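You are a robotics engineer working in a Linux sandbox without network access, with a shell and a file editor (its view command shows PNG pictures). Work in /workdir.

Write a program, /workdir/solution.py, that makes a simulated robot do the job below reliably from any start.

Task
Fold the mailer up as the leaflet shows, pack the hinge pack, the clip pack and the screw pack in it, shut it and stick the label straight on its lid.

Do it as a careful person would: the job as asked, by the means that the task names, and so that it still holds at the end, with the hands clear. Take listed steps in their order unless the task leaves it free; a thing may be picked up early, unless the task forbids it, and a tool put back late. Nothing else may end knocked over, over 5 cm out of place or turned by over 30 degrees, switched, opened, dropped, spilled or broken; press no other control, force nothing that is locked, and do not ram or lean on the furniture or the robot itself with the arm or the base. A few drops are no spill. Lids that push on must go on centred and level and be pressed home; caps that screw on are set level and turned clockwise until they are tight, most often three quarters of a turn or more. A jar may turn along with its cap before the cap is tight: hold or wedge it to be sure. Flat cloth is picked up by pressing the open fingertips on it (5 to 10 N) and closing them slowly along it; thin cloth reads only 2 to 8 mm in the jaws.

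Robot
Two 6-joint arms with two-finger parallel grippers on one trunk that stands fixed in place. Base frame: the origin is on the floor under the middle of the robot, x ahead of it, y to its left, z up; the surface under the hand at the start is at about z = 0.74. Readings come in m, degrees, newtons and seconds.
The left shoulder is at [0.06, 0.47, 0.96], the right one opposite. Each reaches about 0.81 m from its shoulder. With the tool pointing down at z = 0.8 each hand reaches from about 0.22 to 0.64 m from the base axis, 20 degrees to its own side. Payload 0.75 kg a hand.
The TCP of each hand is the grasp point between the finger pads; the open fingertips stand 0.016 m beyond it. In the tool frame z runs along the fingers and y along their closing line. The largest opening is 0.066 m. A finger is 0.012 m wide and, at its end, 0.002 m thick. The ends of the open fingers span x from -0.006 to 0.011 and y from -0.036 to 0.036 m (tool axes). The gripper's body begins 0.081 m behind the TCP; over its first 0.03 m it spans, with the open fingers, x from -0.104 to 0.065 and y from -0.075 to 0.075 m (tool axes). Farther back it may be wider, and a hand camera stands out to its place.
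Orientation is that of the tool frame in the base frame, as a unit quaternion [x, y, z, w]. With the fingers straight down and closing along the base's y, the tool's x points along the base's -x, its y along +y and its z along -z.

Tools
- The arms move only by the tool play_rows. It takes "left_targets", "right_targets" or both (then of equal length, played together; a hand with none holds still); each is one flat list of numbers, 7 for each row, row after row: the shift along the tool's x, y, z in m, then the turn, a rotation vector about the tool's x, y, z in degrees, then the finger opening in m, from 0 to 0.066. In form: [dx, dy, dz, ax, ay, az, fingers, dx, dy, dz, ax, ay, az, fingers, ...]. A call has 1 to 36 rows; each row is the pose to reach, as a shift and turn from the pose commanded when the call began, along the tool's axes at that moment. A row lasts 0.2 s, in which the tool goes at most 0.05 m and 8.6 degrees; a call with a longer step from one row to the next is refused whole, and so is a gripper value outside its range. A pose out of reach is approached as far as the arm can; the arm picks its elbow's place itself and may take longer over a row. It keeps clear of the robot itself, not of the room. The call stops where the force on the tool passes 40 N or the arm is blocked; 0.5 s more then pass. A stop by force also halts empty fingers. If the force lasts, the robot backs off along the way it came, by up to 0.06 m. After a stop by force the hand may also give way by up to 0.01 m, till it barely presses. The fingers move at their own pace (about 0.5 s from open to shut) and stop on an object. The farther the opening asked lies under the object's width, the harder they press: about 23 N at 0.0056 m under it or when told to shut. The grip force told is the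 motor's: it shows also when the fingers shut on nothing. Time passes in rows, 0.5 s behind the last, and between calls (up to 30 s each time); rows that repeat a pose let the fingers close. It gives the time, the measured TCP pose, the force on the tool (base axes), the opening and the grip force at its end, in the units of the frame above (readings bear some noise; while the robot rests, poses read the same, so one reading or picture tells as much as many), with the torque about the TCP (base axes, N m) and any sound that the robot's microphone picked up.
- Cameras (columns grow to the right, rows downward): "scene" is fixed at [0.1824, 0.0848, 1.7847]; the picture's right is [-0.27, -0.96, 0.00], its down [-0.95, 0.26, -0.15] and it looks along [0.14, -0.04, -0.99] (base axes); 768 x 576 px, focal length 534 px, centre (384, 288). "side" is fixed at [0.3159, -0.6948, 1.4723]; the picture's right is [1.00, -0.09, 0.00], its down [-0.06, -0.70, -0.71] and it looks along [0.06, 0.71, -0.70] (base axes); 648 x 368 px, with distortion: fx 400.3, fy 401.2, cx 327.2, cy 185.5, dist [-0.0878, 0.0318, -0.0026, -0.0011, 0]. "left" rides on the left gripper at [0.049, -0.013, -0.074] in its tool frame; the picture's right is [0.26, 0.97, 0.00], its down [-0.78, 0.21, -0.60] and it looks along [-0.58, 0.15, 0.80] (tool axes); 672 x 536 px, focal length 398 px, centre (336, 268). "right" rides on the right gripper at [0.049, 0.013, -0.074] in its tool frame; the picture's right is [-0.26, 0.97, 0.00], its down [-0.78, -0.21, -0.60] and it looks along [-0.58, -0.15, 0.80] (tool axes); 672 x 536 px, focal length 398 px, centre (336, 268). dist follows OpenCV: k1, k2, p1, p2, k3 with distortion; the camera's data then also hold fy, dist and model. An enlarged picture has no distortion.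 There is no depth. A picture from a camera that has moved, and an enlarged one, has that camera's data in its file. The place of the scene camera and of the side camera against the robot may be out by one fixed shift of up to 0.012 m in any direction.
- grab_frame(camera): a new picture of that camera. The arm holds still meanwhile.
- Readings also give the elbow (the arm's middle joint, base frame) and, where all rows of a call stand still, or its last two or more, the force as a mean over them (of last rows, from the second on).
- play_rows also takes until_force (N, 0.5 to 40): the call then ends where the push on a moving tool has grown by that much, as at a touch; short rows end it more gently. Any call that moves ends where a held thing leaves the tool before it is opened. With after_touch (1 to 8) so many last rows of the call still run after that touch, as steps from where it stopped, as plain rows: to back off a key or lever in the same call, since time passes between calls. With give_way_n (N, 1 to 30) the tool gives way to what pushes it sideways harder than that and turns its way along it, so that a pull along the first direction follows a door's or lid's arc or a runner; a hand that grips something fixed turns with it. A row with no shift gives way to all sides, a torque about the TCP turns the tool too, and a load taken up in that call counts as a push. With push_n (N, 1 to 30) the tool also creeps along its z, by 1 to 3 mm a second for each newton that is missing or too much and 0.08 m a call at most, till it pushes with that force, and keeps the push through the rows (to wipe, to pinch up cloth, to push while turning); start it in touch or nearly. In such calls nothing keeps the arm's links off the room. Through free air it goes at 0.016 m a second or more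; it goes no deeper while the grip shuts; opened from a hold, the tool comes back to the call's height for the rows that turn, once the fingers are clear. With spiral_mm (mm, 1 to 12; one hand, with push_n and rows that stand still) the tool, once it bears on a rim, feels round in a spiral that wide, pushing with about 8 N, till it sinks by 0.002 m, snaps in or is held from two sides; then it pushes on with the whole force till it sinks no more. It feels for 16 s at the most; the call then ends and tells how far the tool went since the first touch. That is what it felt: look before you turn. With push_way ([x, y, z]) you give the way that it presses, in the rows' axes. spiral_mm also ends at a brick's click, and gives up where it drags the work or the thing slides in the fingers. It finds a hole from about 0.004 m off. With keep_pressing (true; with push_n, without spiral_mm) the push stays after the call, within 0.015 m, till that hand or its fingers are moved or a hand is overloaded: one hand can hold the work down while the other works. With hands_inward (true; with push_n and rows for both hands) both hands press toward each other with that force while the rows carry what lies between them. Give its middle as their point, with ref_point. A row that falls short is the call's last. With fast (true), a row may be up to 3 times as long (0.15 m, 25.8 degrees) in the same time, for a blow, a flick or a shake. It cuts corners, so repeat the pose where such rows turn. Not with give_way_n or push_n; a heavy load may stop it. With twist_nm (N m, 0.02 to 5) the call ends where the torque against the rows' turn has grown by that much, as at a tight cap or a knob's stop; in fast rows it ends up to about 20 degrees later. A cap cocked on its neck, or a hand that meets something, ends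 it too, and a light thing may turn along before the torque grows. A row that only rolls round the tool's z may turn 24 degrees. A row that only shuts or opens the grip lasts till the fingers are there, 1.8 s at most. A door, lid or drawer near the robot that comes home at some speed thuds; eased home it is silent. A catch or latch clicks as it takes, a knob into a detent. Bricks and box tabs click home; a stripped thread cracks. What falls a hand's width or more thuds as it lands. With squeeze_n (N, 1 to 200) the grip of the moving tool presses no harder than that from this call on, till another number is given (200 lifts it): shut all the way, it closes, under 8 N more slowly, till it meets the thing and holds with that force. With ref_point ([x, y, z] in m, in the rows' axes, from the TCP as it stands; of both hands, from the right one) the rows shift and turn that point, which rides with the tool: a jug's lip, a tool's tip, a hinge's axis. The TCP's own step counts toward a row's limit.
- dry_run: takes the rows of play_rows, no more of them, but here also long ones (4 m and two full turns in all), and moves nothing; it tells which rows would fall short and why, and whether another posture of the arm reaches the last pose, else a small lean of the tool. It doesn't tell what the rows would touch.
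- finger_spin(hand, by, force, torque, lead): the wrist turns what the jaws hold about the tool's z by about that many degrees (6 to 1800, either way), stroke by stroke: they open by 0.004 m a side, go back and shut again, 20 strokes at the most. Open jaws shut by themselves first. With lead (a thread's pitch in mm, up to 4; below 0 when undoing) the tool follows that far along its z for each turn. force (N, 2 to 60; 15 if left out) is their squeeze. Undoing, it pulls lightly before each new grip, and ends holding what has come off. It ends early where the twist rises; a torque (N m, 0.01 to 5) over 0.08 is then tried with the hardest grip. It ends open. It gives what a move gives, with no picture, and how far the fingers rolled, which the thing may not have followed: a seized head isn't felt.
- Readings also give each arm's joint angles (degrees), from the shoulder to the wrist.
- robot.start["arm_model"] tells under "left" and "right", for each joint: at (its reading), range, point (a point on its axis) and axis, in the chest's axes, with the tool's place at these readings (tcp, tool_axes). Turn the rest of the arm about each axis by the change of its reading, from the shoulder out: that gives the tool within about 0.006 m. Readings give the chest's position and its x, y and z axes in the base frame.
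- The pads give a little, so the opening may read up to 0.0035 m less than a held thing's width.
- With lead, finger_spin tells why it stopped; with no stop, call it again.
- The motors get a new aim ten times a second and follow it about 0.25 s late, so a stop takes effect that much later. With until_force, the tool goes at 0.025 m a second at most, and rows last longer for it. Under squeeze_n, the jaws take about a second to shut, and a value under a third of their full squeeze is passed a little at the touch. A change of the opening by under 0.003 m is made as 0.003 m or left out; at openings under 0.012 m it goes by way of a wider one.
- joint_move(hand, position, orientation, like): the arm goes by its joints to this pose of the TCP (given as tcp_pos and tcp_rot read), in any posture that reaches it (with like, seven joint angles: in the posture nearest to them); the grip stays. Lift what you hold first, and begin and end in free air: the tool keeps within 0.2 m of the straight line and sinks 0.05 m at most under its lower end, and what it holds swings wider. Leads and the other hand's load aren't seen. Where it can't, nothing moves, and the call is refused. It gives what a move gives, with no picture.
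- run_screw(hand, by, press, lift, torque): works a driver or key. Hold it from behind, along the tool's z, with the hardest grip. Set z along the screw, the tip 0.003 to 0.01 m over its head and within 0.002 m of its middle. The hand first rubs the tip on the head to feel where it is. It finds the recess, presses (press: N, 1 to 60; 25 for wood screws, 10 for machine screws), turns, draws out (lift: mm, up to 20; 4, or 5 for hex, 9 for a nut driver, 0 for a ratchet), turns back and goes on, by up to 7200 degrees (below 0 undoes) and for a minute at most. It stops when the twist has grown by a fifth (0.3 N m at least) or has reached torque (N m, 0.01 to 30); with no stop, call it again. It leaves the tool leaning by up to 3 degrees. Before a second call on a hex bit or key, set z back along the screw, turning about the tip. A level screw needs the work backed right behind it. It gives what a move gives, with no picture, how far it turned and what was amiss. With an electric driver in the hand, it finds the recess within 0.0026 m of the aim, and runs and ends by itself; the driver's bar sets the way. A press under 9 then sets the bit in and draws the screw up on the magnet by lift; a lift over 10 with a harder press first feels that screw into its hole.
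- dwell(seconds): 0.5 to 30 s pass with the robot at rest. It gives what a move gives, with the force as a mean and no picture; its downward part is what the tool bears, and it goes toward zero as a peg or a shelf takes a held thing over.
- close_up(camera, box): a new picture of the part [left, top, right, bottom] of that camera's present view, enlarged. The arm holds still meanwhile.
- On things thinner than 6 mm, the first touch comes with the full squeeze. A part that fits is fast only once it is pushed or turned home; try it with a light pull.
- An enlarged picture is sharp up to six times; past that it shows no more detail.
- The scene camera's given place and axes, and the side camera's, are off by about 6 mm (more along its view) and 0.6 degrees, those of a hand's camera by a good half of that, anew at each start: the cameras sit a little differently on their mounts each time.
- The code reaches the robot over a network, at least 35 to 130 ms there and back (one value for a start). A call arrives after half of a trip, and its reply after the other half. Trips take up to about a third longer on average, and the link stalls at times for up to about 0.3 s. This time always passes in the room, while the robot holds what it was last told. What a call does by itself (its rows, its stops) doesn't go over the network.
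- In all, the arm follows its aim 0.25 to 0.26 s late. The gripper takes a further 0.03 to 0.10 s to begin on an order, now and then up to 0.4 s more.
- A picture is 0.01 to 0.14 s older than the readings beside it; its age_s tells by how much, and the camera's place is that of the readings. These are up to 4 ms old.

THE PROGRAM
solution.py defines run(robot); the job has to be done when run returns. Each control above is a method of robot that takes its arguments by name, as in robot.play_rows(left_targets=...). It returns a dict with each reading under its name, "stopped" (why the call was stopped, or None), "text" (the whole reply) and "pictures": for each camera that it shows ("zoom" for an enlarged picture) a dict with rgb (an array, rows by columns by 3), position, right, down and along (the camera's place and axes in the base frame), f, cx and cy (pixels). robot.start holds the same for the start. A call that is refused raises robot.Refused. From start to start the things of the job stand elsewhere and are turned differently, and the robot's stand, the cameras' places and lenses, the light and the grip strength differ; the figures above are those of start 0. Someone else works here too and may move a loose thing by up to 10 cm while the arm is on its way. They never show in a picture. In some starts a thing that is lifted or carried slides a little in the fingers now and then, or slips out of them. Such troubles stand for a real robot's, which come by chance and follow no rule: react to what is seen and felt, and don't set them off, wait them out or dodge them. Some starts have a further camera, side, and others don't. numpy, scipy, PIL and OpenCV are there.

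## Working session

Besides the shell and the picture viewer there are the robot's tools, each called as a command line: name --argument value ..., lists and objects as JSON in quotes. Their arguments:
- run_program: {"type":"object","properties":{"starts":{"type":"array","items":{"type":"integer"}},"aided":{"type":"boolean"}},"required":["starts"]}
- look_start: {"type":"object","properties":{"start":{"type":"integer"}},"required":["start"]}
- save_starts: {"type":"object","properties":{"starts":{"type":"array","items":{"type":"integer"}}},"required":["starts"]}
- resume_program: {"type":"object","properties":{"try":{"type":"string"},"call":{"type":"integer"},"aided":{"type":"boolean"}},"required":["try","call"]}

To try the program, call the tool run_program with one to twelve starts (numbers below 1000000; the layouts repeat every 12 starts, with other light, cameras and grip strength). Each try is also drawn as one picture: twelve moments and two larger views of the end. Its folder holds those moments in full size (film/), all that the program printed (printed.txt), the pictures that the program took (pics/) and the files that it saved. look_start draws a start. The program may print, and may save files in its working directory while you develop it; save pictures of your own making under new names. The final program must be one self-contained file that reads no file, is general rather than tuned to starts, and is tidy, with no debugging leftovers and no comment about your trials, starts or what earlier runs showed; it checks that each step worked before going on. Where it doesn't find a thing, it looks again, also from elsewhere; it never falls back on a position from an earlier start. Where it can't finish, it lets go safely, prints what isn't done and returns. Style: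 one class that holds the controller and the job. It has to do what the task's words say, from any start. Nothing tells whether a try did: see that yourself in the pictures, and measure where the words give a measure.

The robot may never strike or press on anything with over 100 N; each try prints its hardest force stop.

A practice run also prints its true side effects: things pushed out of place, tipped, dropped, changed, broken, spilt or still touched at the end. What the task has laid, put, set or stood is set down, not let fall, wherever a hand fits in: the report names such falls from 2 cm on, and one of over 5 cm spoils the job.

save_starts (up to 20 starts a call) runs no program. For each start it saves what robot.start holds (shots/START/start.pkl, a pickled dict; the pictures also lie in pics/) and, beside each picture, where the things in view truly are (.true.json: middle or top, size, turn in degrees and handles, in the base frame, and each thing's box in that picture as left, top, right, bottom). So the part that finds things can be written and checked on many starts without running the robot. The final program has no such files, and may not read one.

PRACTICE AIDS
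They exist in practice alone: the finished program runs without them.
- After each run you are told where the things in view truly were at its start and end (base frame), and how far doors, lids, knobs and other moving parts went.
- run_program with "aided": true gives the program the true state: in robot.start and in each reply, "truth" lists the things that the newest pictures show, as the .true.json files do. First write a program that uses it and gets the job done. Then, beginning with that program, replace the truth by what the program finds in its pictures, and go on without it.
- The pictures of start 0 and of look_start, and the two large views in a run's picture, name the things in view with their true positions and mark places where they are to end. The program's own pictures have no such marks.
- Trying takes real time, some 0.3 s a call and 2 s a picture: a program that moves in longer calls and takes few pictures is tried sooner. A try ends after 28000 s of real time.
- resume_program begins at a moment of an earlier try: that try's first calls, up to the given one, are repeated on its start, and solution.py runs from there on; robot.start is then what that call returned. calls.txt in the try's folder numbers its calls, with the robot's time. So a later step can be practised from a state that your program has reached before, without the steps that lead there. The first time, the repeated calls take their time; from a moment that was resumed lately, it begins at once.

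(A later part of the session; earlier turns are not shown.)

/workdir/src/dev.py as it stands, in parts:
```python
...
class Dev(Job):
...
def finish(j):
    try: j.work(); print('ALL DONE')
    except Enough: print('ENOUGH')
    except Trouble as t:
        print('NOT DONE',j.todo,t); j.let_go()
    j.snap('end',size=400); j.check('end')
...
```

```bash
cd /workdir; cat src/f_pack.py; cat src/i_job.py; cat src/z_run.py
```

```text
    # ------------------------------------------------------------------ the packs
    def find_pack(self, view, name):
        """Where a view shows a pack: its foot in the base frame, its yaw and its size as it lies; or None."""
        channel, least, (length, width, height), _ = PACKS[name]
        own = view.soft[..., channel]
        mask = (own - np.delete(view.soft, channel, 2).max(2)) / (own + 20) > least
        mask = cv2.morphologyEx(mask.astype(np.uint8), cv2.MORPH_CLOSE, np.ones((7, 7), np.uint8))
        ways, found = A([turn("z", angle)[:2, 0] for angle in range(0, 360, 10)]).T, []
        for blob in cv2.findContours(mask, cv2.RETR_EXTERNAL, cv2.CHAIN_APPROX_SIMPLE)[0]:
            pixels = cv2.convexHull(blob)[:, 0] + 0.5
            outline = view.point(pixels, self.table + height)
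            middle, area = outline.mean(0), cv2.contourArea(outline[:, :2].astype(np.float32))
            ahead = (middle - view.place) @ view.axes[:, 2] > 0
            if not (ahead and 0.25 < area / (length * width) < 3 and 170 < middle[0] < 760 and abs(middle[1]) < 640):
                continue
            scale = norm(middle - view.place) / view.f
            lidward = unit(view.pixel(middle + turn("z", self.yaw)[:, 1]) - view.pixel(middle)) @ ways > 0.1
            slack = np.where(lidward & self.over_floor(middle), 0, np.inf)      # the lid may hide its far end
            for size, yaw in product(A([(length, width, height), (length, height, width)]), (0, 60, 120)):
                def misfit(x):
                    corners = (CUBE * size) @ turn("z", x[2]).T + [x[0], x[1], self.table]
                    return scale * np.minimum(slack, (view.pixel(corners) @ ways).max(0) - (pixels @ ways).max(0) - 0.5)
                fit = least_squares(misfit, [*middle[:2], yaw], loss="cauchy", f_scale=1.5, max_nfev=30)
                found.append((fit.cost + 25 * (size[2] > height), A([*fit.x[:2], self.table]), fit.x[2], size))
        self.cost = min(found, key=lambda f: f[0])[0] if found else None
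        return min(found, key=lambda f: f[0])[1:] if found else None

    def locate(self, name):
        """Notes where a pack lies, by the scene camera or else by the left hand's from several places."""
        for view in self.looks("left", (400, 570), (430, 150), (300, 300), (430, 400), (280, 500), (330, 0)):
            seen = self.find_pack(view, name)
            if seen and not view.hand:
                seen = self.find_pack(self.scene_view(seen[0], 300), name)
            if seen:
                self.packs[name] = seen
                print('locate', name, seen, self.cost)
                return
        raise Trouble(f"the {name} is not to be seen")

    def still_there(self, h, name, place, tool):
        """Brings a hand over a place on a pack and measures the pack from there; tells whether it lay as expected."""
        foot, yaw, _ = self.packs[name]
        self.fly(**{h: (place + 62 * UP + 12 * tool[:, 0], tool, 66)})
        self.call("dwell", seconds=0.5)
        seen = self.find_pack(self.hand_view(h), name)
        if seen is None:
            raise Trouble(f"the {name} is not where it was")
        self.packs[name] = seen
        print('seen', name, seen, self.cost, seen[0] - foot)
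        return norm(seen[0] - foot) < 14 and abs(wrap(seen[1] - yaw, 180)) < 20

    def pack_top(self, name):
        """Points on a pack's top, in the base frame."""
        foot, yaw, size = self.packs[name]
        return foot + (PACK_TOP * size) @ turn("z", yaw).T

    def in_the_way(self, name, shift=0, margin=0):
        """Whether a pack would hinder the folding, once it is shifted so."""
        top = (self.pack_top(name) + shift)[:, None, :2]
        return (abs(top - WORK_AREAS[:, 0]) < WORK_AREAS[:, 1] + margin).all(-1).any()

    def over_floor(self, place):
        return (abs(self.local(place)[:2]) < [90, 54]).all()

    def in_mailer(self, name):
        return self.over_floor(self.packs[name][0])

    def stowed(self, name):
        """Whether a pack lies at its place in the mailer and leaves room for wings and tuck flap."""
        top = self.local(self.pack_top(name))[:, :2]
        return (abs(top - [0, 14]) < [82, 50]).all() and abs(top[:, 0].mean() - PACKS[name][3][0]) < 14

    def plan_slide(self, h, name):
        """Track and tool axes for a fingertip that slides a pack: in the mailer to its place, else to a free spot."""
        def effort(track):
            crowding = [max(0, 62 - norm(points - place).min()) for place in track[1:]]
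            return norm(track[-1] - start) + 2 * sum(crowding) + 6 * crowding[-1]

        foot, _, size = self.packs[name]
        start, points = self.local(foot) + size * UP, self.obstacles(h, name)
        if self.in_mailer(name):
            track = np.linspace(start, [*PACKS[name][3], start[2]], 3) + 3 * UP
        else:
            spots = A(list(product(range(300, 561, 20), range(290, 471, 20), [self.table])))
            track = min((np.linspace(start, self.local(spot) + size * UP, 3 + int(norm(spot - foot) / 20))
                         for spot in spots if not self.in_the_way(name, spot - foot, 12)), key=effort)
        tools = [pointing(azimuth - self.yaw, pitch, 180) for pitch in (78, 62) for azimuth in (-35, 0, -70, 35, -105)]
        return track, max(tools, key=lambda tool: min(
            min(20, clearance(points, place, tool)) - 30 * (not self.easy(h, place, tool)) for place in track))

    def slide_pack(self, h, name):
        """Slides a pack with a fingertip on its top; the mailer is held if the pack lies in it."""
        if self.in_mailer(name):
            self.hold_end(OTHER[h])
            self.drag({h: self.plan_slide(h, name)}, 6)
            self.release(OTHER[h])
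            return
        track, tool = self.plan_slide(h, name)
        if not self.still_there(h, name, track[0] - 10 * UP, tool):
            raise Trouble(f"the {name} has been moved")
        print('slide', name, self.world(track[0]), self.world(track[-1]))
        self.drag({h: self.plan_slide(h, name)}, 6)

    def make_room(self):
        """Slides packs aside that lie where the mailer's left end is to be folded."""
        self.todo = "making room"
        for _ in range(8):
            for name in PACKS:
                self.locate(name)
            hindering = [name for name in PACKS if self.in_the_way(name)]
            if not hindering:
                break
            self.venture(lambda: self.slide_pack("left", max(hindering, key=lambda name: self.packs[name][0][1])))
            self.park("left")

    def grasp_for(self, h, name):
        """Fingertip place and tool axes with which a hand can take a pack by its long sides, or None."""
        foot, yaw, size = self.packs[name]
        place, points = self.local(foot) + (size[2] - 11 + 3 * self.in_mailer(name)) * UP, self.obstacles(h, name)

        def ease(tool):
            joints = [self.solve(h, place + way, tool) for way in (0, 62 * UP + 12 * tool[:, 0])]
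            if any(q is None for q in joints):
                return -1
            return min(12, clearance(points, place, tool, size[1] + 20),
                       *(min(q[2] - 20, q[4] - 10, 175 - abs(q[5])) for q in joints))

        tools = (pointing(yaw - self.yaw + flip, pitch, 180) for pitch in (72, 81, 62) for flip in (0, 180))
        tool = max(tools, key=ease)
        return (place, tool) if ease(tool) > 3 else None

    def holding(self, h, name):
        if abs(self.opening(h) + 1.5 - self.packs[name][2][1]) > 5:
            raise Trouble(f"the {name} is not in the fingers")

    def close_in(self, h, name):
        """Brings a hand over a pack and checks its place from there; gives the grasp, or None if there is none."""
        for _ in range(4):
            grasp = self.grasp_for(h, name)
            if grasp is None or self.still_there(h, name, *grasp):
                return self.grasp_for(h, name)
        raise Trouble(f"the {name} keeps moving")

    def take_pack(self, h, name, place, tool):
        """Grips a pack gently and lifts it clear."""
        self.fly(**{h: (place + 26 * UP, tool, self.packs[name][2][1] + 20)})
        self.settle(h, within=1.5)
        self.go(h, (place,), step=10)
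        if self.lag(h)[2] > 4:
            raise Trouble(f"a finger came down on the {name}")
        self.go(h, (None, None, 0), (None,), (None,), squeeze_n=12)
        self.holding(h, name)
        self.go(h, (place + (34 + 42 * self.in_mailer(name)) * UP,), step=12)
        self.holding(h, name)

    def carry_pack(self, h, name):
        """Carries a pack to beside the mailer, where the hand has room to turn."""
        rows = self.route(h, A([270 * SIDE[h], -45, 55]), pointing(90, 88, 180), 0, name)
        joints = [self.goal[h]] + [row[0] for row in rows]
        self.play({h: [(a + (b - a) * k / 3, 0, 0 * UP) for a, b in zip(joints, joints[1:]) for k in (1, 2, 3)]})
        self.holding(h, name)

    def put_pack(self, h, name):
        """Sets a pack down at its place in the mailer, the hand leaning off the side wall."""
        (x, y), size = PACKS[name][3], self.packs[name][2]
        place, tool = A([x, y, size[2] - 8 + abs(x) / 12]), turn("y", -x / 4) @ pointing(90, 72, 180)
        above = place + 68 * UP + [0, -16, 0]
        self.go(h, ([180 * SIDE[h], -40, above[2] + 6], pointing(90, 82, 180)), step=20)
        self.holding(h, name)
        self.check_place()
        self.go(h, (above, tool), step=20)
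        self.holding(h, name)
        self.go(h, (place + 24 * UP,), step=15)
        self.holding(h, name)
        self.settle(h, within=1.2)
        self.go(h, (place,), (None, None, None, -3 * UP), step=6)
        self.holding(h, name)
        self.go(h, (None, None, size[1] + 6, 0 * UP), (None,))
        self.go(h, (place - 25 * tool[:, 2],), (above + 15 * UP,), step=12)

    def set_down(self, h):
        """Lowers what a hand may hold till it bears on something."""
        while self.grip[h] == 0 and self.opening(h) > 10 and self.aim(h)[0][2] > 9 and self.lag(h)[2] < 5:
            self.go(h, (self.aim(h)[0] - 6 * UP,))

    def stow(self, h, name):
        """Puts a pack into the mailer, or slides it if the fingers have no room round it."""
        self.laid.discard(name)
        self.locate(name)
        grasp = self.close_in(h, name)
        if grasp is None:
            self.slide_pack(h, name)
        else:
            try:
                self.take_pack(h, name, *grasp)
                self.carry_pack(h, name)
                self.put_pack(h, name)
            except Trouble:
                self.set_down(h)
                raise
        self.laid.add(name)

    # ------------------------------------------------------------------ the job
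    def achieve(self, what, where, step, done, *doubtful, holder=None, tries=4):
        """Does a step, with the mailer at that place and held down, till a look at it shows that it has worked."""
        def held_step():
            self.bring(where)
            if holder:
                self.hold_end(holder)
                self.ang('held', holder)
            step(attempt)
            if holder:
                self.release(holder, up=max(40, 85 - self.aim(holder)[0][2]))

        self.todo = what
        for attempt in self.attempts(what, tries):
            self.venture(held_step)
            self.look(*doubtful)
            if done():
                return
        raise Trouble(f"{tries} tries did not do it")

    def fold_end(self, h, where, roomy):
        """Folds the ears of one end in, raises its side wall at the roomy place and rolls it over them."""
        side = SIDE[h]
        ears, outer = [(name, side) for name in EARS], ("outer", side)
        self.achieve(f"the {h} ears", where, lambda attempt: self.fold_ears(h, attempt),
                     lambda: all(self.folds[ear] > 72 for ear in ears), *ears, "front", "back", ("wing", side),
                     holder=OTHER[h])
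        self.achieve(f"the {h} side wall", roomy, lambda attempt: self.raise_side(h, attempt),
                     lambda: self.folds[outer] > 42 and self.side_turn(h) > 75, outer, holder=OTHER[h])
        self.achieve(f"the {h} inner wall", where, lambda attempt: self.close_side(h, attempt),
                     lambda: side in self.locked and self.folds[outer] > 80, outer, holder=OTHER[h])
        self.folds.update(side_folds(side, SIDE_STATES[-1]), front=90.0, back=89.0)

    def fold_tray(self):
        self.achieve("raising the lid", HOME, self.lift_back, lambda: self.folds["back"] > 25, "back")
        self.achieve("the front wall", LEFT_WORK, lambda _: self.raise_front(),
                     lambda: self.folds["front"] > 84, "front", tries=6)
        self.achieve("the back wall", self.clear_of_feeder(LEFT_WORK, *BACK_HOLD), self.crease_back,
                     lambda: self.folds["back"] > 85.5, "back")
        self.fold_end("left", LEFT_WORK, LEFT_WORK)
        place, tool = self.stroke("right", ("outer", 1), OUTER, 0)[:2]
        self.fold_end("right", RIGHT_WORK, self.clear_of_feeder(RIGHT_WORK, place + [30, 0, 0], tool))

    def pack(self, name):
        def done():
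            self.locate(name)
            return name in self.laid and self.stowed(name)

        self.locate(name)
        self.achieve(f"the {name}", RIGHT_WORK, lambda _: self.stow("left", name), done, tries=6)

    def shut(self):
        self.achieve("the tuck flap", RIGHT_WORK, lambda attempt: self.crease_tuck("left", 116 + 5 * attempt),
                     lambda: self.look_aside("tuck", 45, 170, 50) > 50, holder="right")
        for h in HANDS:
            self.achieve(f"the {h} wing", RIGHT_WORK, lambda attempt: self.crease_wing(h, 170 + 2 * attempt),
                         lambda: self.folds["wing", SIDE[h]] > 78, ("wing", SIDE[h]))
        self.achieve("shutting the lid", RIGHT_WORK, lambda attempt: self.shut_lid("left", attempt),
                     self.lid_is_shut, "lid")

    def work(self):
        self.get_ready()
        self.view_room()
        self.make_room()
        self.fold_tray()
        for name in PACKS:
            self.pack(name)
        self.shut()
        self.achieve("the label", LABEL_WORK, lambda _: self.stick_label(), self.labelled)
        self.achieve("pressing the label down", LABEL_WORK, lambda _: self.dab_label("left"), self.lid_is_shut)
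        self.park(*HANDS)

    def finish(self):
        """Does the job; where it cannot be finished, lets go and tells what is left."""
        try:
            self.work()
        except Trouble as trouble:
            print(f"Not done: {self.todo} and all that follows ({trouble}).")
            self.let_go()
            with suppress(Trouble):
                self.park(*HANDS)
        else:
            print("The mailer is folded, packed, shut and labelled.")


def run(robot):
    Job(robot).finish()
```

```bash
cd /workdir; cat dev/full.py dev/t6.py b.sh; cat src/dev.py; cat src/c_see.py; ls runs | tail -30
```

```text
def main(robot):
    finish(Dev(robot))
def main(robot):
    j=Dev(robot); j.until='left ears'; j.ending=0
    finish(j)
#!/bin/bash
cd /workdir; cat src/[a-y]_*.py src/dev.py $1 > solution.py; python3 -m py_compile solution.py; date +%T

import pickle, os, time, traceback
np.set_printoptions(precision=2, suppress=True, linewidth=200)
def print(*a):
    with open('log.txt', 'a') as f: f.write(' '.join(map(str, a)) + '\n')
def _enc(o):
    if isinstance(o,View): return {'__view__':{k:v for k,v in vars(o).items() if k!='soft'}}
    if isinstance(o,dict): return {k:_enc(v) for k,v in o.items()}
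    if isinstance(o,(list,tuple)): return type(o)(_enc(v) for v in o)
    return o
def _dec(o):
    if isinstance(o,dict):
        if '__view__' in o:
            v=View.__new__(View); v.hand=None; v.cast=1; v.__dict__.update(o['__view__']); v.soft=cv2.GaussianBlur(v.rgb.astype(np.float32),(0,0),0.7)/v.cast; return v
        return {k:_dec(v) for k,v in o.items()}
    if isinstance(o,(list,tuple)): return type(o)(_dec(v) for v in o)
    return o
def dump(o,p): pickle.dump(_enc(o),open(p,'wb'))
def undump(p): return _dec(pickle.load(open(p,'rb')))
AB={'left':'L','right':'R','front':'f','back':'b','outer':'o','inner':'i','wall':'w','top':'t','ear':'e'}
class Dev(Job):
    def __init__(s, robot, load=None):
        s.T={}; s.n=0; s.k=0; s.t0=time.time()
        if load:
            s.folds={}; s.cast=dict.fromkeys(('scene',*HANDS),1); s.room=ROOM; s.clicks=0; s.locked=set(); s.laid=set(); s.packs={}; s.bent={h:1 for h in HANDS}; s.__dict__.update(undump(load)); s.folds={**dict.fromkeys(list(PANELS)[1:],0.),**s.folds}; s.seen=dict(s.folds); s.robot=robot; s.k=0; s.trace=0; s.t0=time.time()
        else:
            super().__init__(robot); s.cams=dict(robot.start['pictures'])
            for t in robot.start.get('truth') or []: s.T[t['name']]=dict(t,t=0)
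    def call(s,name,**a):
        r=super().call(name,**a); s.n+=1
        for t in r.get('truth') or []: s.T[t['name']]=dict(t,t=s.now['t'])
        if r.get('stopped'): print('STOP',s.n,r['stopped'])
        for l in r.get('text','').split('\n'):
            if name not in ('grab_frame','close_up') and l.strip() and not l.startswith(('t:','left_','right_','left joints','right joints','chest','truth','stops so far','stopped in')): print('TEXT',s.n,s.now['t'],l[:200])
        return r
    def play(s,plans,*a,**k):
        for h,p in plans.items():
            Q=A([r[0] for r in p])
            if abs(Q[:,4]).min()<18 and not k.get('fast'): print('near singular',s.n,h,Q[abs(Q[:,4]).argmin()].round())
        try: super().play(plans,*a,**k)
        finally:
            if not k.get('fast'):
                print(f"~ {s.n} t={s.now['t']:.1f} "+' | '.join(f"{h[0]} p={s.pose(h)[0].round(1)} e={s.lag(h).round(1)} F={s.push[h].round(1)} op={s.opening(h):.0f}" for h in HANDS if h in plans or norm(s.push[h])>0))
    def check(s,name):
        d={k:v for k,v in s.__dict__.items() if k!='robot'}; dump(d,f'ck_{name}.pkl'); print(f'== checkpoint {name} call {s.n} t={s.now["t"]}')
    def show(s,tag,*hs):
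        for h in hs:
            p,R=s.pose(h); a,Ra=s.aim(h)
            print(f"{tag} t={s.now['t']} {h[0]} p={np.round(p,1)} err={np.round(p-a,1)} rot={np.round(rotvec(R@Ra.T),1)} op={s.opening(h):.1f}")
    def snap(s,name,cams=('scene',),at=(0,30,30),size=420):
        s.k+=1
        for c in cams:
            if c in HANDS: p=s.call('grab_frame',camera=c)['pictures'][c]
            else:
                C=View(s.cams[c]); P=s.world(at); u,v=C.pixel(P); hh,ww=C.rgb.shape[:2]
                w=min(size*C.f/norm(P-C.place)/2,ww/2,hh/2*4/3); h=w*.75; u=np.clip(u,w,ww-w); v=np.clip(v,h,hh-h)
                p=s.call('close_up',camera=c,box=[int(u-w),int(v-h),int(u+w),int(v+h)])['pictures']['zoom']
            cv2.imwrite(f's{s.k:03d}_{name}_{c}.png'.replace(' ','_'),p['rgb'][:,:,::-1])
        s.state(name)
    def state(s,tag=''):
        o=[]
        for n,t in sorted(s.T.items()):
            if 'now' in t and t['t']>=s.now['t']-.01 and abs(t['now'])>.5: o.append(''.join(AB.get(w,w) for w in n.split()[1:])+f"={t['now']:.0f}")
        m=s.T.get('mailer')
        if m: print(f'  #{s.k}',tag,'box',np.round(s.local(A(m['centre'])*1000)),round(wrap(m['yaw']-s.yaw)),'tilt',m['tilt'],'' if m['t']>=s.now['t']-.01 else '(old)',' '.join(o))
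def run(robot):
    try: main(robot)
    except Exception: print("\n".join(l[:160] for l in traceback.format_exc().split("\n") if "^^" not in l))
def lower(place,tool,g):
    y=tool[:,1]*np.sign(tool[2,1]); return A(place,float)+y*(g/2+2)
def _ang(s,tag='',*cams):
    if not s.T: return
    s.snap(str(tag),cams=[c for c in ('side','scene') if c in s.cams]+list(cams),size=440)
Dev.ang=_ang
def _angle(s,name):
    s.call('grab_frame',camera='scene'); t=s.T.get('mailer '+name)
    return round(t['now'],1) if t and t['t']>=s.now['t']-.01 else None
Dev.angle=_angle
NAMES={'front':'front wall','back':'back wall','lid':'lid','tuck':'tuck flap'}
for m_,n_ in ((-1,'left'),(1,'right')):
    for k_,t_ in (('front ear','front ear'),('back ear','back ear'),('wing','lid wing'),('outer','outer wall'),('top','wall top'),('inner','inner wall')): NAMES[k_,m_]=n_+' '+t_
def _true(s): return {k:s.T['mailer '+n]['now'] for k,n in NAMES.items() if 'mailer '+n in s.T and s.T['mailer '+n]['t']>=s.now['t']-.01}
Dev.true=_true
def _keep(s,name,view,doubt=()):
    s.k+=1; cv2.imwrite(f's{s.k:03d}_{name}.png',view.rgb[:,:,::-1])
    dump(dict(hid=s.hidden(view),doubt=doubt,view=view,T=s.T,true=s.true(),origin=s.origin,yaw=s.yaw,folds=dict(s.folds),table=s.table),f'g{s.k:03d}_{name}.pkl')
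Dev.keep=_keep
def load(robot,name='cal',run='024'):
    import glob
    F=[(abs(undump(f)['now']['t']-robot.start['t']),f) for f in glob.glob(f'/workdir/runs/{run}_start*/ck_{name}.pkl')]
    print('load',min(F)); return Dev(robot,load=min(F)[1])
def _fit(j,v,doubt=()):
    before=j.origin,j.yaw,dict(j.folds); j.lastview=None
    q=Job.fit(j,v,doubt); j.lastq=q
    if j.T:
        after=j.origin,j.yaw,j.folds; j.origin,j.yaw,j.folds=before
        j.call("grab_frame",camera="scene"); j.keep('_'.join(map(nm,doubt))[:30] or 'look',v,doubt); j.origin,j.yaw,j.folds=after; j.state('look')
    else:
        j.k+=1; cv2.imwrite(f's{j.k:03d}_look.png',v.rgb[:,:,::-1])
        dump(dict(hid=j.hidden(v),doubt=doubt,view=v,T={},true={},origin=before[0],yaw=before[1],folds=before[2],table=j.table),f'g{j.k:03d}_look.pkl')
    T=j.true()
    print('     fit',round(q,3),j.origin[:2].round(1),round(j.yaw,1),' '.join(f"{nm(k)}={a:.0f}"+(f"({T[k]:.0f})" if k in T else '') for k,a in j.folds.items() if k in doubt or k in ('front','back') or (k[0] in ('top','inner') and ('outer',k[1]) in doubt)))
    return q
Dev.fit=_fit
def nm(k): return k if isinstance(k,str) else k[0].replace(' ear','E')+'LR'[k[1]>0]

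class Enough(Exception): pass
def _attempts(j,what,tries):
    skip=getattr(j,'skip',None); first=0
    if getattr(j,'ending',0): raise Enough
    if skip: j.skip=None; first=int(skip[-1])
    if getattr(j,'until',None) and j.until in what: j.ending=1
    for a in range(first,tries):
        print('=====',what,a,j.n,j.now['t']); j.check(f'{what}{a}'.replace(' ','_')); yield a
Dev.attempts=_attempts
def _skipper(name):
    def f(j,*a,**k):
        skip=getattr(j,'skip',None)
        if skip and not (name=='achieve' and a[0].replace(' ','_')==skip[:-1]): return
        return getattr(Job,name)(j,*a,**k)
    setattr(Dev,name,f)
for n_ in ('achieve','get_ready','view_room','make_room','locate'): _skipper(n_)
def resume(robot,until=None):
    import glob
    F=sorted((abs(float(l.split('t=')[1])-robot.start['t']),f,l.split()[2]) for f in glob.glob('/workdir/runs/*/log.txt') if f>'/workdir/runs/089' for l in open(f) if l.startswith('== checkpoint') and l.split()[2][-1].isdigit())
    T=robot.start['t']; G=[]
    for d,f,n in F:
        if d>40: break
        c=undump(os.path.dirname(f)+f'/ck_{n}.pkl'); L=open(os.path.dirname(f)+'/calls.txt').read().split('\n') if os.path.exists(os.path.dirname(f)+'/calls.txt') else []
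        if any(l.startswith(f"{c['n']} {T:.1f} s") for l in L): G.append((d,os.path.dirname(f)+f'/ck_{n}.pkl',n))
    F=sorted(G,key=lambda g:g[1])[::-1]
    print('resume',F[0]); j=Dev(robot,load=F[0][1]); j.skip=F[0][2]; j.until=until; j.ending=0
    return j
def finish(j):
    try: j.work(); print('ALL DONE')
    except Enough: print('ENOUGH')
    except Trouble as t:
        print('NOT DONE',j.todo,t); j.let_go()
    j.snap('end',size=400); j.check('end')
def graft(robot,ck,until=None):
    j=Dev(robot,load=f'/workdir/runs/{ck}.pkl'); j.now=robot.start if 'left_tcp_pos' in robot.start else j.now; j.skip=ck.split('ck_')[1]; j.until=until; j.ending=0
    j.adrift=set(HANDS); j.look('front','back'); return j
    # ------------------------------------------------------------------ seeing the folded mailer
    def placed(self, state):
        """Axes, shift and flat outline of each panel in the base frame."""
        frame, origin = turn("z", state["yaw"]), A([state["x"], state["y"], self.table])
        return {key: (frame @ axes, origin + frame @ shift, shape)
                for key, (axes, shift, shape) in panels(state).items()}

    def sketch(self, view, state):
        """The mailer as a view from above would show it: 1 on its faces and 2 on cut edges that face up."""
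        image, parts = np.zeros(view.rgb.shape[:2], np.uint8), []
        for key, (axes, shift, shape) in self.placed(state).items():
            face = shape @ axes[:, :2].T + shift
            cuts = CUTS[key] @ axes.T + shift
            along = cuts[:, 1] - cuts[:, 0]
            upward = np.cross(along, axes[:, 2]) / norm(along)[:, None]
            upward *= np.sign(((cuts[:, 0] - face.mean(0)) * upward).sum(1))[:, None]
            parts.append((face[:, 2].max(), [face, face + 3 * axes[:, 2]], cuts[upward[:, 2] > 0.6]))
        for _, faces, cuts in sorted(parts, key=lambda part: part[0]):
            for face in np.round(16 * view.pixel(A(faces)) - 8).astype(np.int32):
                cv2.fillPoly(image, [face], 1, shift=4)
            cv2.polylines(image, np.round(16 * view.pixel(cuts) - 8).astype(np.int32), False, 2, 2, shift=4)
        return image

    def hidden(self, view):
        """The part of a view that the arms hide."""
        if view.hand:
            return self.finger_mask(view, 7)
        mask = np.zeros(view.rgb.shape[:2], np.uint8)
        for h in HANDS:
            q = self.joints(h)
            (place, tool), links = self.true_pose(h, q), chain(h, q + self.zero[h])[1][1:4]
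            wider = np.outer([1, 1, 1, 0, 0, 0, 0], [0, self.opening(h) / 2, 0]) + 5
            parts = [place + A(list(product(*zip(low - more, high + more)))) @ tool.T
                     for (low, high), more in zip(HAND_BOXES, wider)]
            parts += [(ends[:, None] + 110 * (CUBE - UP / 2)).reshape(-1, 3) for ends in (links[:2], links[1:])]
            for part in parts:
                cv2.fillConvexPoly(mask, cv2.convexHull(view.pixel(part).clip(-9999, 9999).astype(np.int32)), 1)
        return mask

    def evidence(self, view):
        """Per pixel: what speaks for a face of the card and for a cut edge; what is hidden; how brown it is."""
        red, blue, hidden = view.soft[..., 0], view.soft[..., 2], self.hidden(view)
        ground = view.point(np.moveaxis(np.indices(red.shape)[::-1], 0, -1).astype(float), self.table)
        warmth = (red - blue) / (red + blue + 10)
        nearby = (abs(ground[..., :2] - [400, 0]) < [250, 480]).all(-1) | bool(view.hand)
        rough = (self.cardness(view.soft) > 0.5) & nearby
        if rough.mean() < 0.003:
            raise Trouble("the mailer is not to be seen")
        card, table = np.median(warmth[rough]), np.median(warmth[~rough])
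        brown = (warmth - table) / (card - table)
        face = np.clip((brown - 0.68) / 0.3, -0.5, 0.5) * rough - 0.5 * ~rough
        grey = view.soft.mean(2)
        dashes = np.sqrt(cv2.cornerMinEigenVal(grey, 5).clip(0)) / (cv2.blur(grey, (7, 7)) + 25)
        return face * (hidden == 0), cv2.GaussianBlur(dashes, (0, 0), 1.2) * rough / 0.012, hidden, brown.clip(0, 1)

    def refine(self, view, evidence, state, expected, spread):
        """Draws the mailer's outline and cut edges onto those in the view; also gives the share of outline found."""
        (_, dashes, hidden, brown), keys = evidence, list(state)

        def rim(values, offset=0):
            axes, shift, _ = zip(*self.placed(dict(zip(keys, values))).values())
            axes, shift = A(axes)[RIM_PANEL], A(shift)[RIM_PANEL]
            points = (axes @ (RIM + offset * UP)[..., None])[..., 0] + shift
            return points, (axes @ RIM_ALONG[..., None])[..., 0], axes[..., 2]

        def misfit(values):
            error = ((view.pixel(rim(values, offset)[0]) - at) * normal).sum(1)[good]
            return np.r_[np.arcsinh(error / leeway) / 2,
                         (values - [expected[k] for k in keys]) / [spread[k] for k in keys]]

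        values = A([state[key] for key in keys])
        for reach in (9, 5, 3.5):
            image, (points, along, thick) = self.sketch(view, dict(zip(keys, values))), rim(values)
            across = unit(np.cross(along, points - view.place))
            drawn = [map_coordinates(image, view.pixel(points + k * across).T[::-1] - 0.5, order=0)
                     for k in (-2.8, 0, 2.8)]
            shown = map_coordinates(hidden, view.pixel(points).T[::-1] - 0.5, order=0) == 0
            outward = across * np.where(drawn[2] == 0, 1, -1)[:, None]
            cut, outline = drawn[1] == 2, (drawn[0] == 0) != (drawn[2] == 0)
            offset = 1.5 * np.sign((thick * outward).sum(1))[:, None]
            edge = view.edges(brown, rim(values, offset)[0], along, outward, reach)
            offset *= ~cut[:, None]
            ridge = view.edges(dashes, points, along, outward, reach, ridge=True)
            at, normal, leeway = np.where(cut[:, None], ridge[0], edge[0]), edge[1], reach / 4
            good = np.where(cut, ridge[2] > 1.5, outline & (edge[2] > 0.13)) & shown
            values = least_squares(misfit, values, max_nfev=5).x
        return dict(zip(keys, values)), (edge[2] > 0.13)[outline & shown].sum() / ((outline & shown).sum() + 1)

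    def fit(self, view, doubtful=()):
        """Fits the mailer's frame and creases to a view and tells how well; doubtful creases may be at any angle."""
        evidence = face, dashes, hidden, _ = self.evidence(view)
        cut = (np.maximum(face, 0) + np.minimum(dashes, 2.5) - 0.8) * (hidden == 0)
        area, creases = (norm(self.origin - view.place) / view.f) ** 2, self.folds
        state = expected = {"x": self.origin[0], "y": self.origin[1], "yaw": self.yaw, **creases}
        spread = {**dict.fromkeys(creases, 1.5), "front": 6, "back": 6, "x": 30, "y": 30, "yaw": 30}
        choices = {key: [side_folds(key[1], angles) for angles in SIDE_STATES] if key[0] == "outer"
                   else LID_STATES if key == "lid"
                   else [{key: a} for a in np.arange(-30 if key[0] in EARS else 0, 120, 2.0)] for key in doubtful}
        spread.update({key: 30 for choice in choices.values() for key in choice[0]})
        if self.locked:             # a rolled side holds the walls upright
            spread.update(front=1.5, back=3)
            choices.update(front=[], back=[])
        bent = [key for key in creases if key[0] in EARS and creases[key] < 0 and key not in doubtful]
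        for ear in bent:            # how far it is bent back varies
            spread[ear], choices[ear] = 6, [{ear: a} for a in range(-34, 0, 4)]

        def score(state):
            image = self.sketch(view, state)
            strain = sum(4 * abs(state[key] - angle) / spread[key] for key, angle in creases.items())
            return area * (face[image == 1].sum() + cut[image == 2].sum()) - strain

        def sheared(way):
            """The state with the floor shifted lidward under the top edges of the front and back wall."""
            x, y, _ = way * turn("z", state["yaw"])[:, 1]
            changes = {"x": x, "y": y, "front": -way, "back": 0.3 * way}
            return {key: value + changes.get(key, 0) for key, value in state.items()}

        for step in (8, 4, 4, 2):
            for key in (key for key in state if spread[key] > 2):
                changes = [{key: state[key] + way * step / (1 + (key == "yaw"))} for way in (0, -1, 1)]
                state = max(({**state, **change} for change in changes + choices.get(key, []) * (step > 2)), key=score)
            if state["front"] > 60 and not self.locked:
                state = max(map(sheared, (0, -step, step)), key=score)
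        for side in (-1, 1):
            if state["outer", side] > 72:       # a side stands that steep only when it is rolled
                state.update(side_folds(side, SIDE_STATES[-1]))
                creases.update(side_folds(side, SIDE_STATES[-1]))
                spread.update(side_folds(side, [1.5] * 3))
        expected = {key: state[key] if spread[key] > 6 else value for key, value in expected.items()}
        state, share = self.refine(view, evidence, state, expected, spread)
        self.origin, self.yaw = A([state.pop("x"), state.pop("y"), self.table]), state.pop("yaw")
        self.folds = {**creases, **{key: angle for key, angle in state.items() if spread[key] > 2 and key not in bent}}
        return share

    def seek_mailer(self, about):
        """Finds the mailer, as far as it is folded, anywhere on the table and within a quarter turn of that yaw."""
        view = self.scene_view()
        face = self.evidence(view)[0]
        card = cv2.morphologyEx((face > 0).astype(np.uint8), cv2.MORPH_CLOSE, np.ones((5, 5), np.uint8))
        _, _, sizes, middles = cv2.connectedComponentsWithStats(card)
        seen, found = view.point(middles[1 + sizes[1:, 4].argmax()], self.table + 30), []
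        for yaw in np.arange(-90, 90, 5.0) + about:
            state = {"x": seen[0], "y": seen[1], "yaw": yaw, **self.folds}
            drawn = view.point(np.argwhere(self.sketch(view, state)).mean(0)[::-1], self.table + 30)
            state["x"], state["y"] = (2 * seen - drawn)[:2]
            gain = face[self.sketch(view, state) > 0].sum() * (1 - abs(yaw - about) / 1200)
            found.append((gain, state["x"], state["y"], wrap(yaw)))
        _, x, y, self.yaw = max(found)
        self.origin = A([x, y, self.table])

    def look(self, *doubtful):
        """Takes the hands away and measures the mailer anew; seeks it if it is not where it was."""
        self.park(*HANDS)
        folds, yaw, results = self.folds, self.yaw, []
        for about, self.folds, more in ((None, folds, ()), (yaw, folds, ()), (yaw, folds, ("front", "back")),
                                        (yaw, self.seen, ("front", "back"))):
            if about is not None:
                self.seek_mailer(about)
            view = self.scene_view(self.world([0, 40, 30]), 600)
            results.append((self.fit(view, (*doubtful, *more)), self.origin, self.yaw, self.folds))
            if results[-1][0] > 0.75:
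                break
        share, self.origin, self.yaw, self.folds = max(results, key=lambda result: result[0])
        if share < 0.6:
            raise Trouble("the mailer is not as it should be")
        self.seen = dict(self.folds)

    def check_place(self):
        """Makes sure, past the hands, that the mailer still lies where it was."""
        known = origin, yaw, _ = self.origin, self.yaw, self.folds
        share = self.fit(self.scene_view(self.world([0, 40, 30]), 600))
        moved = share < 0.5 or norm(self.origin - origin) > 7 or abs(self.yaw - yaw) > 4
        self.origin, self.yaw, self.folds = known
        if moved:
            raise Trouble("the mailer has been moved")

    def view_room(self):
        """Notes the post bin and the label feeder as things to keep clear of."""
        view, inside = self.scene_view(), True
        for height in (35, 90):
            colours, grid = self.plan_view(view, self.table + height, 14)
            red, green, blue = np.moveaxis(colours, -1, 0)
            inside = inside & (green - blue > 0.55 * (green + 15)) & (red > 0.95 * green) & (grid[..., 0] > 520)
        rim = grid[cv2.morphologyEx(inside.astype(np.uint8), cv2.MORPH_OPEN, np.ones((2, 2), np.uint8)) > 0]
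        x, y, _, yaw = self.find_label()[:4]
        feeder = A(list(product(range(-60, 61, 15), range(-20, 101, 15), [40, FEEDER_HEIGHT]))) @ turn("z", yaw).T
        self.room = np.vstack([ROOM, feeder + [x, y, self.table]]
                              + [np.c_[rim, np.full(len(rim), self.table + height)] for height in (35, 90)])

143_start199
143_start200
143_start201
143_start202
144_start203
144_start204
144_start205
144_start206
144_start207
144_start208
144_start209
144_start210
144_start211
144_start212
144_start213
144_start214
145_start205
145_start212
146_start215
146_start216
146_start217
146_start218
146_start219
146_start220
146_start221
146_start222
146_start223
146_start224
146_start225
146_start226
```

```bash
cd /workdir; cat src/b_ctl.py
```

```text
class Job:
    # ------------------------------------------------------------------ the arms
    def __init__(self, robot):
        self.robot, self.now = robot, robot.start
        self.todo = "placing the blank"                         # the step in hand
        self.table = TABLE
        self.origin, self.yaw = A([350, 0, TABLE]), -90.0       # the mailer's frame
        self.zero = {h: np.zeros(6) for h in HANDS}             # true less read joint angles
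        self.mount = {h: np.zeros(6) for h in HANDS}            # true less told place of a hand camera
        self.scene_fix = np.zeros(6)
        self.shift = {h: np.zeros(3) for h in HANDS}            # true less told place of a shoulder
        self.wrist = {h: np.zeros(6) for h in HANDS}            # true less told seat of the fingers
        self.folds = dict.fromkeys(list(PANELS)[1:], 0.0)       # the angle of each crease
        self.seen = dict(self.folds)                            # these angles at the last look
        self.room = ROOM                                        # points on other things, in the base frame
        self.grip, self.bent = {h: 66.0 for h in HANDS}, {h: 1 for h in HANDS}
        self.sent, self.goal, self.way, self.trim, self.push = {}, {}, {}, {}, {}
        self.clicks = 0                                         # how many the microphone has picked up
        self.locked = set()                                     # sides whose tabs have clicked
        self.packs = {}                                         # each pack's foot, yaw and size as last seen
        self.laid = set()                                       # packs that a hand has set in the mailer
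        self.adrift = set()                                     # hands whose command is not exactly known
        for h in HANDS:
            self.push[h] = np.zeros(3)
            self.rest(h)
        self.scene = View(robot.start["pictures"]["scene"])
        self.cast = {camera: self.colour_cast(View(robot.start["pictures"][camera])) for camera in ("scene", *HANDS)}

    def call(self, name, **arguments):
        try:
            reply = getattr(self.robot, name)(**arguments)
        except self.robot.Refused as refusal:
            raise Trouble(str(refusal)) from None
        if "left_tcp_pos" in reply:
            self.now = reply
        self.clicks += sum(heard.count("click") for heard in re.findall("heard:.*", reply["text"]))
        return reply

    def reading(self, h):
        tool = Rotation.from_quat(self.now[h + "_tcp_rot"]).as_matrix()
        return 1000 * A(self.now[h + "_tcp_pos"]) + tool @ TIP, tool

    def joints(self, h):
        """The joint angles as read, refined by the finer reading of the tool's pose."""
        coarse = np.delete(A(self.now[h + "_joint angles"], float), 2)
        fine = inverse(h, *self.reading(h), np.copysign(1, coarse[4]))
        return fine if fine is not None and abs(fine - coarse).max() < 1 else coarse

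    def opening(self, h):
        return 1000 * self.now[h + "_opening"]

    def stopped(self, h):
        """After a stop the robot commands the pose that it measured; an arm that rests on nothing has sagged since."""
        q = self.joints(h)
        self.sent[h] = forward(h, q - (self.push[h][2] > -10) * yielding(h, q, np.zeros(3))[0])
        self.adrift.add(h)

    def rest(self, h):
        """Takes the arm's present pose as its aim."""
        self.stopped(h)
        self.goal[h], self.way[h], self.trim[h], self.push[h] = self.joints(h), np.zeros(6), np.zeros(6), np.zeros(3)

    def anchor(self, h):
        """Rows are relative; in free air, this gives the hand the command that it is thought to have."""
        place, tool = self.sent[h]
        self.call("joint_move", hand=h, position=((place - tool @ TIP) / 1000).tolist(),
                  orientation=Rotation.from_matrix(tool).as_quat().tolist(),
                  like=np.insert(self.goal[h], 2, 0).tolist())
        self.adrift.discard(h)

    def rebend(self, h, bent):
        """Bends a wrist down (1) or up (-1), high over its own side of the table."""
        if self.bent[h] != bent:
            place = self.local([440, -330 * SIDE[h], self.table + 220])
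            tools = {1: pointing(25 * SIDE[h] - self.yaw, 78), -1: pointing(10 * SIDE[h] - self.yaw, 28, 90 * SIDE[h])}
            self.fly(**{h: (place, tools[-bent])})
            self.bent[h] = bent
            q = self.goal[h] = self.solve(h, place, tools[bent])
            self.sent[h] = forward(h, q - yielding(h, q, np.zeros(3))[0])
            self.anchor(h)

    def world(self, place):
        return self.origin + A(place, float) @ turn("z", self.yaw).T

    def local(self, place):
        return (A(place, float) - self.origin) @ turn("z", self.yaw)

    def true_pose(self, h, q):
        place, tool = forward(h, q + self.zero[h])
        return place + self.shift[h] + tool @ self.wrist[h][:3], tool @ rotation(self.wrist[h][3:])

    def pose_at(self, h, q):
        place, tool = self.true_pose(h, q)
        return self.local(place), turn("z", -self.yaw) @ tool

    def pose(self, h):
        """Where the fingertips truly are, in the mailer's frame."""
        return self.pose_at(h, self.joints(h))

    def aim(self, h):
        return self.pose_at(h, self.goal[h])

    def lag(self, h):
        return self.pose(h)[0] - self.aim(h)[0]

    def solve(self, h, place, tool):
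        tool = turn("z", self.yaw) @ tool @ rotation(-self.wrist[h][3:])
        q = inverse(h, self.world(place) - self.shift[h] - tool @ self.wrist[h][:3], tool, self.bent[h])
        return None if q is None else q - self.zero[h]

    def reach(self, h, place, tool):
        """Joint angles for a pose; at the end of the arm's reach the tool leans a little, away from the shoulder."""
        lean = unit(np.cross(tool[:, 2], place - self.local([60, -470 * SIDE[h], 960])))
        for angle in np.arange(0, 12, 0.5):
            q = self.solve(h, place, rotation(angle * lean) @ tool)
            if q is not None:
                return q
        raise Trouble(f"the {h} hand cannot reach {np.round(self.world(place))}")

    def easy(self, h, place, tool):
        """Whether a pose lies well within reach, with the wrist bent enough to be steered."""
        q = self.solve(h, place, tool)
        return q is not None and q[2] > 34 and abs(q[4]) > 24

    def path(self, h, stops, step=30, swing=6.5):
        """Rows (joints, opening, push) through stops of (place, tool axes, opening, push); None keeps one."""
        rows = []
        last = [*self.aim(h), self.grip[h], self.push[h]]
        for stop in stops:
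            stop = list(stop) + [None] * 4
            new = [a if b is None else A(b, float) for a, b in zip(last, stop)]
            spin = rotvec(last[1].T @ new[1])
            n = int(np.ceil(max(1, norm(new[0] - last[0]) / step, norm(spin) / swing,
                                norm(new[3] - last[3]) / 4) - 1e-3))
            for u in np.arange(1, n + 1) / n:
                q = self.reach(h, last[0] + u * (new[0] - last[0]), last[1] @ rotation(u * spin))
                rows.append((q, float(new[2]), last[3] + u * (new[3] - last[3])))
            last = new
        return rows

    @staticmethod
    def sweep(h, q0, q1):
        """Joint angles, row by row, of a quick move through free air."""
        places, tools = zip(*(forward(h, q) for q in np.linspace(q0, q1, 11)))
        pace = max(norm(np.diff(places, axis=0)).max() / 72,
                   max(norm(rotvec(a.T @ b)) for a, b in zip(tools, tools[1:])) / 17)
        n = int(np.ceil(10 * pace)) + 1
        return [q0 + u * (q1 - q0) for u in (np.r_[0.5, np.arange(1.5, n - 1), n - 1] / (n - 1) if n > 1 else [1])]

    def obstacles(self, h, but=None):
        """Points on all that a hand has to keep clear of, but for the pack of that name."""
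        card = np.vstack([DOTS[key] @ axes[:, :2].T + shift + 1.5 * axes[:, 2]
                          for key, (axes, shift, _) in panels(self.folds).items()])
        place, tool = self.aim(OTHER[h])
        return np.vstack([card[card[:, 2] > 6], place + HAND @ tool.T, self.local(self.room)]
                         + [self.local(self.pack_top(name)) for name in self.packs if name != but])

    def route(self, h, place, tool, grip=None, load=None):
        """Rows that take the arm by its joints to a pose, with a detour where the direct way is not clear."""
        grip = self.grip[h] if grip is None else grip
        start, goal, points = self.goal[h], self.reach(h, place, tool), self.obstacles(h, load)
        width = max(grip, self.grip[h], self.opening(h))

        def near(q):
            place, tool = self.pose_at(h, q)
            ways = [(0, 0, 70), (0, -50, 90), (90 * SIDE[h], -30, 60), -90 * tool[:, 2],
                    (0, -40, 170), (120 * SIDE[h], -60, 150)]
            if load:
                ways = [(0, 0, 30), (70 * SIDE[h], 0, 10), (90 * SIDE[h], -60, 20), (0, -70, 20), *ways[:2]]
            return [q] + [v for v in (self.solve(h, place + way, tool) for way in ways) if v is not None]

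        def risk(q0, q1):
            count = 2 + int(abs(q1 - q0).max() / 3)
            poses = [self.pose_at(h, q) for q in np.linspace(q0, q1, count)[1:-1]]
            return sum(max(0, 22 - min(clearance(points, *pose, width, bool(load)), pose[0][2] + 5)) ** 2 / 20
                       for pose in poses) + abs(q1 - q0).max() / 30

        legs = [(start, goal)]
        if risk(start, goal) > abs(goal - start).max() / 30 + 3:
            outs, ins = ([(risk(q, v), v) for v in near(q)] for q in (start, goal))
            (_, out), (_, into) = min(product(outs, ins), key=lambda p: p[0][0] + p[1][0] + risk(p[0][1], p[1][1]))
            legs = [(a, b) for a, b in ((start, out), (out, into), (into, goal)) if a is not b]
        rows = [q for a, b in legs for q in [*self.sweep(h, a, b), b]][:-1]
        return [(q, grip, np.zeros(3)) for q in rows]

    def play(self, plans, ways=None, resume=6, **options):
        """Plays rows for one hand or both, with each joint's sag and friction made up for."""
        count = max(map(len, plans.values()))
        for first in range(0, count, 36):
            targets = {}
            for h, plan in plans.items():
                origin, axes = self.sent[h]
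                origin, targets[h + "_targets"] = origin - axes @ TIP, []
                for k in range(first, min(first + 36, count)):
                    q, self.grip[h], self.push[h] = plan[min(k, len(plan) - 1)]
                    self.way[h] = ways[h] if ways else np.clip(self.way[h] + (q - self.goal[h]) / 0.1, -1, 1)
                    self.goal[h] = q
                    sag, band = yielding(h, q, turn("z", self.yaw) @ self.push[h])
                    place, tool = self.sent[h] = forward(h, q - sag + band * self.way[h] + self.trim[h])
                    shift = (place - tool @ TIP - origin) @ axes / 1000
                    targets[h + "_targets"] += [*map(float, shift), *map(float, rotvec(axes.T @ tool)),
                                                float(np.clip(self.grip[h] / 1000, 0, 0.066))]
            reply = self.call("play_rows", **targets, **options)
            if "held thing" in (reply["stopped"] or "") and resume:
                # Card that yields between the fingers is taken for a thing that slips: go on from there.
                done = first + int(re.search(r"row (\d+)", reply["stopped"])[1]) - 1
                for h in HANDS:
                    self.stopped(h)
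                rest = {h: plans.get(h, [])[done:] or [(self.goal[h], self.grip[h], self.push[h])] for h in HANDS}
                return self.play(rest, resume=resume - 1, **options)
            astray = any(norm(self.lag(h)) > 35 + 5 * norm(self.push[h][:2]) for h in plans)
            if reply["stopped"] or "out of reach" in reply["text"] or astray:
                for h in HANDS if reply["stopped"] else plans:
                    self.rest(h)
                raise Trouble(reply["stopped"] or "a hand fell short of its way")

    def go(self, h, *stops, step=30, swing=6.5, **options):
        """Takes a hand through stops. If the other holds the mailer down, it takes up the sideways push."""
        plans, other = {h: self.path(h, stops, step, swing)}, OTHER[h]
        if self.push[other][2] < -10:
            plans[other] = [(self.goal[other], self.grip[other],
                             self.push[other] + 0.8 * (self.push[h] - push) * [1, 1, 0])
                            for *_, push in plans[h]]
        self.play(plans, **options)

    def fly(self, **poses):
        """Takes hands through free air to (place, tool axes[, opening])."""
        for h in poses:
            self.trim[h] = np.zeros(6)
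        self.play({h: self.route(h, *pose) for h, pose in poses.items()}, fast=True)
        for h in self.adrift & set(poses):
            self.anchor(h)

    def settle(self, *hands, within=0.8):
        """Trims the command of hands in free air till they stand where they should."""
        for most in (16, 13, 10, 8):
            plans, ways = {}, {}
            for h in (h for h in hands if norm(self.lag(h)) > within):
                if norm(self.lag(h)) > most:
                    raise Trouble(f"something is in the {h} hand's way")
                error = self.goal[h] - self.joints(h)
                error *= abs(error) > [0.04, 0.04, 0.05, 0.1, 0.1, 0.3]
                back = (error != 0) & (error * self.way[h] <= 0)
                self.trim[h] = self.trim[h] + np.clip(np.where(back, 0.5, 1) * error, -1, 1)
                plans[h] = [(self.goal[h], self.grip[h], self.push[h])]
                ways[h] = np.where(back, np.sign(error), self.way[h])
            if not plans:
                break
            self.play(plans, ways)

    def park(self, *hands):
        """Takes hands up and aside, out of the scene camera's way."""
        for h in hands:
            self.rebend(h, 1)
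        poses = {h: (self.local([300, -400 * SIDE[h], self.table + 230]), pointing(55 * SIDE[h] - self.yaw, 75))
                 for h in hands}
        if self.adrift or any(norm(self.aim(h)[0] - place) > 1 for h, (place, _) in poses.items()):
            self.fly(**poses)

    def venture(self, step):
        """Does a step; if it meets with trouble, says so and draws the hands back."""
        try:
            step()
        except Trouble as trouble:
            print(f"Trouble with {self.todo}: {trouble}")
            self.let_go()

    def let_go(self):
        """Takes all pushes off and draws the hands back from the work, the one that holds it down last."""
        for h in sorted(HANDS, key=lambda h: -self.push[h][2]):
            place, tool = self.aim(h)
            ways = (-65 * tool[:, 2] + 10 * UP, 65 * UP, 30 * UP) if place[2] < 170 else ()
            for way in ways:
                try:
                    self.go(h, (None, None, None, 0 * UP), (None, None, min(66, self.opening(h) + 10)), (None,),
                            (place + way,), step=12)
                    break
                except Trouble:
                    place = self.aim(h)[0]
```

```bash
cd /workdir; cat > dev/t7.py <<'E'
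def main(robot):
    j=Dev(robot); j.until='screw pack'; j.ending=0
    finish(j)
E
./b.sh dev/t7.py
```

```text
08:15:37
```

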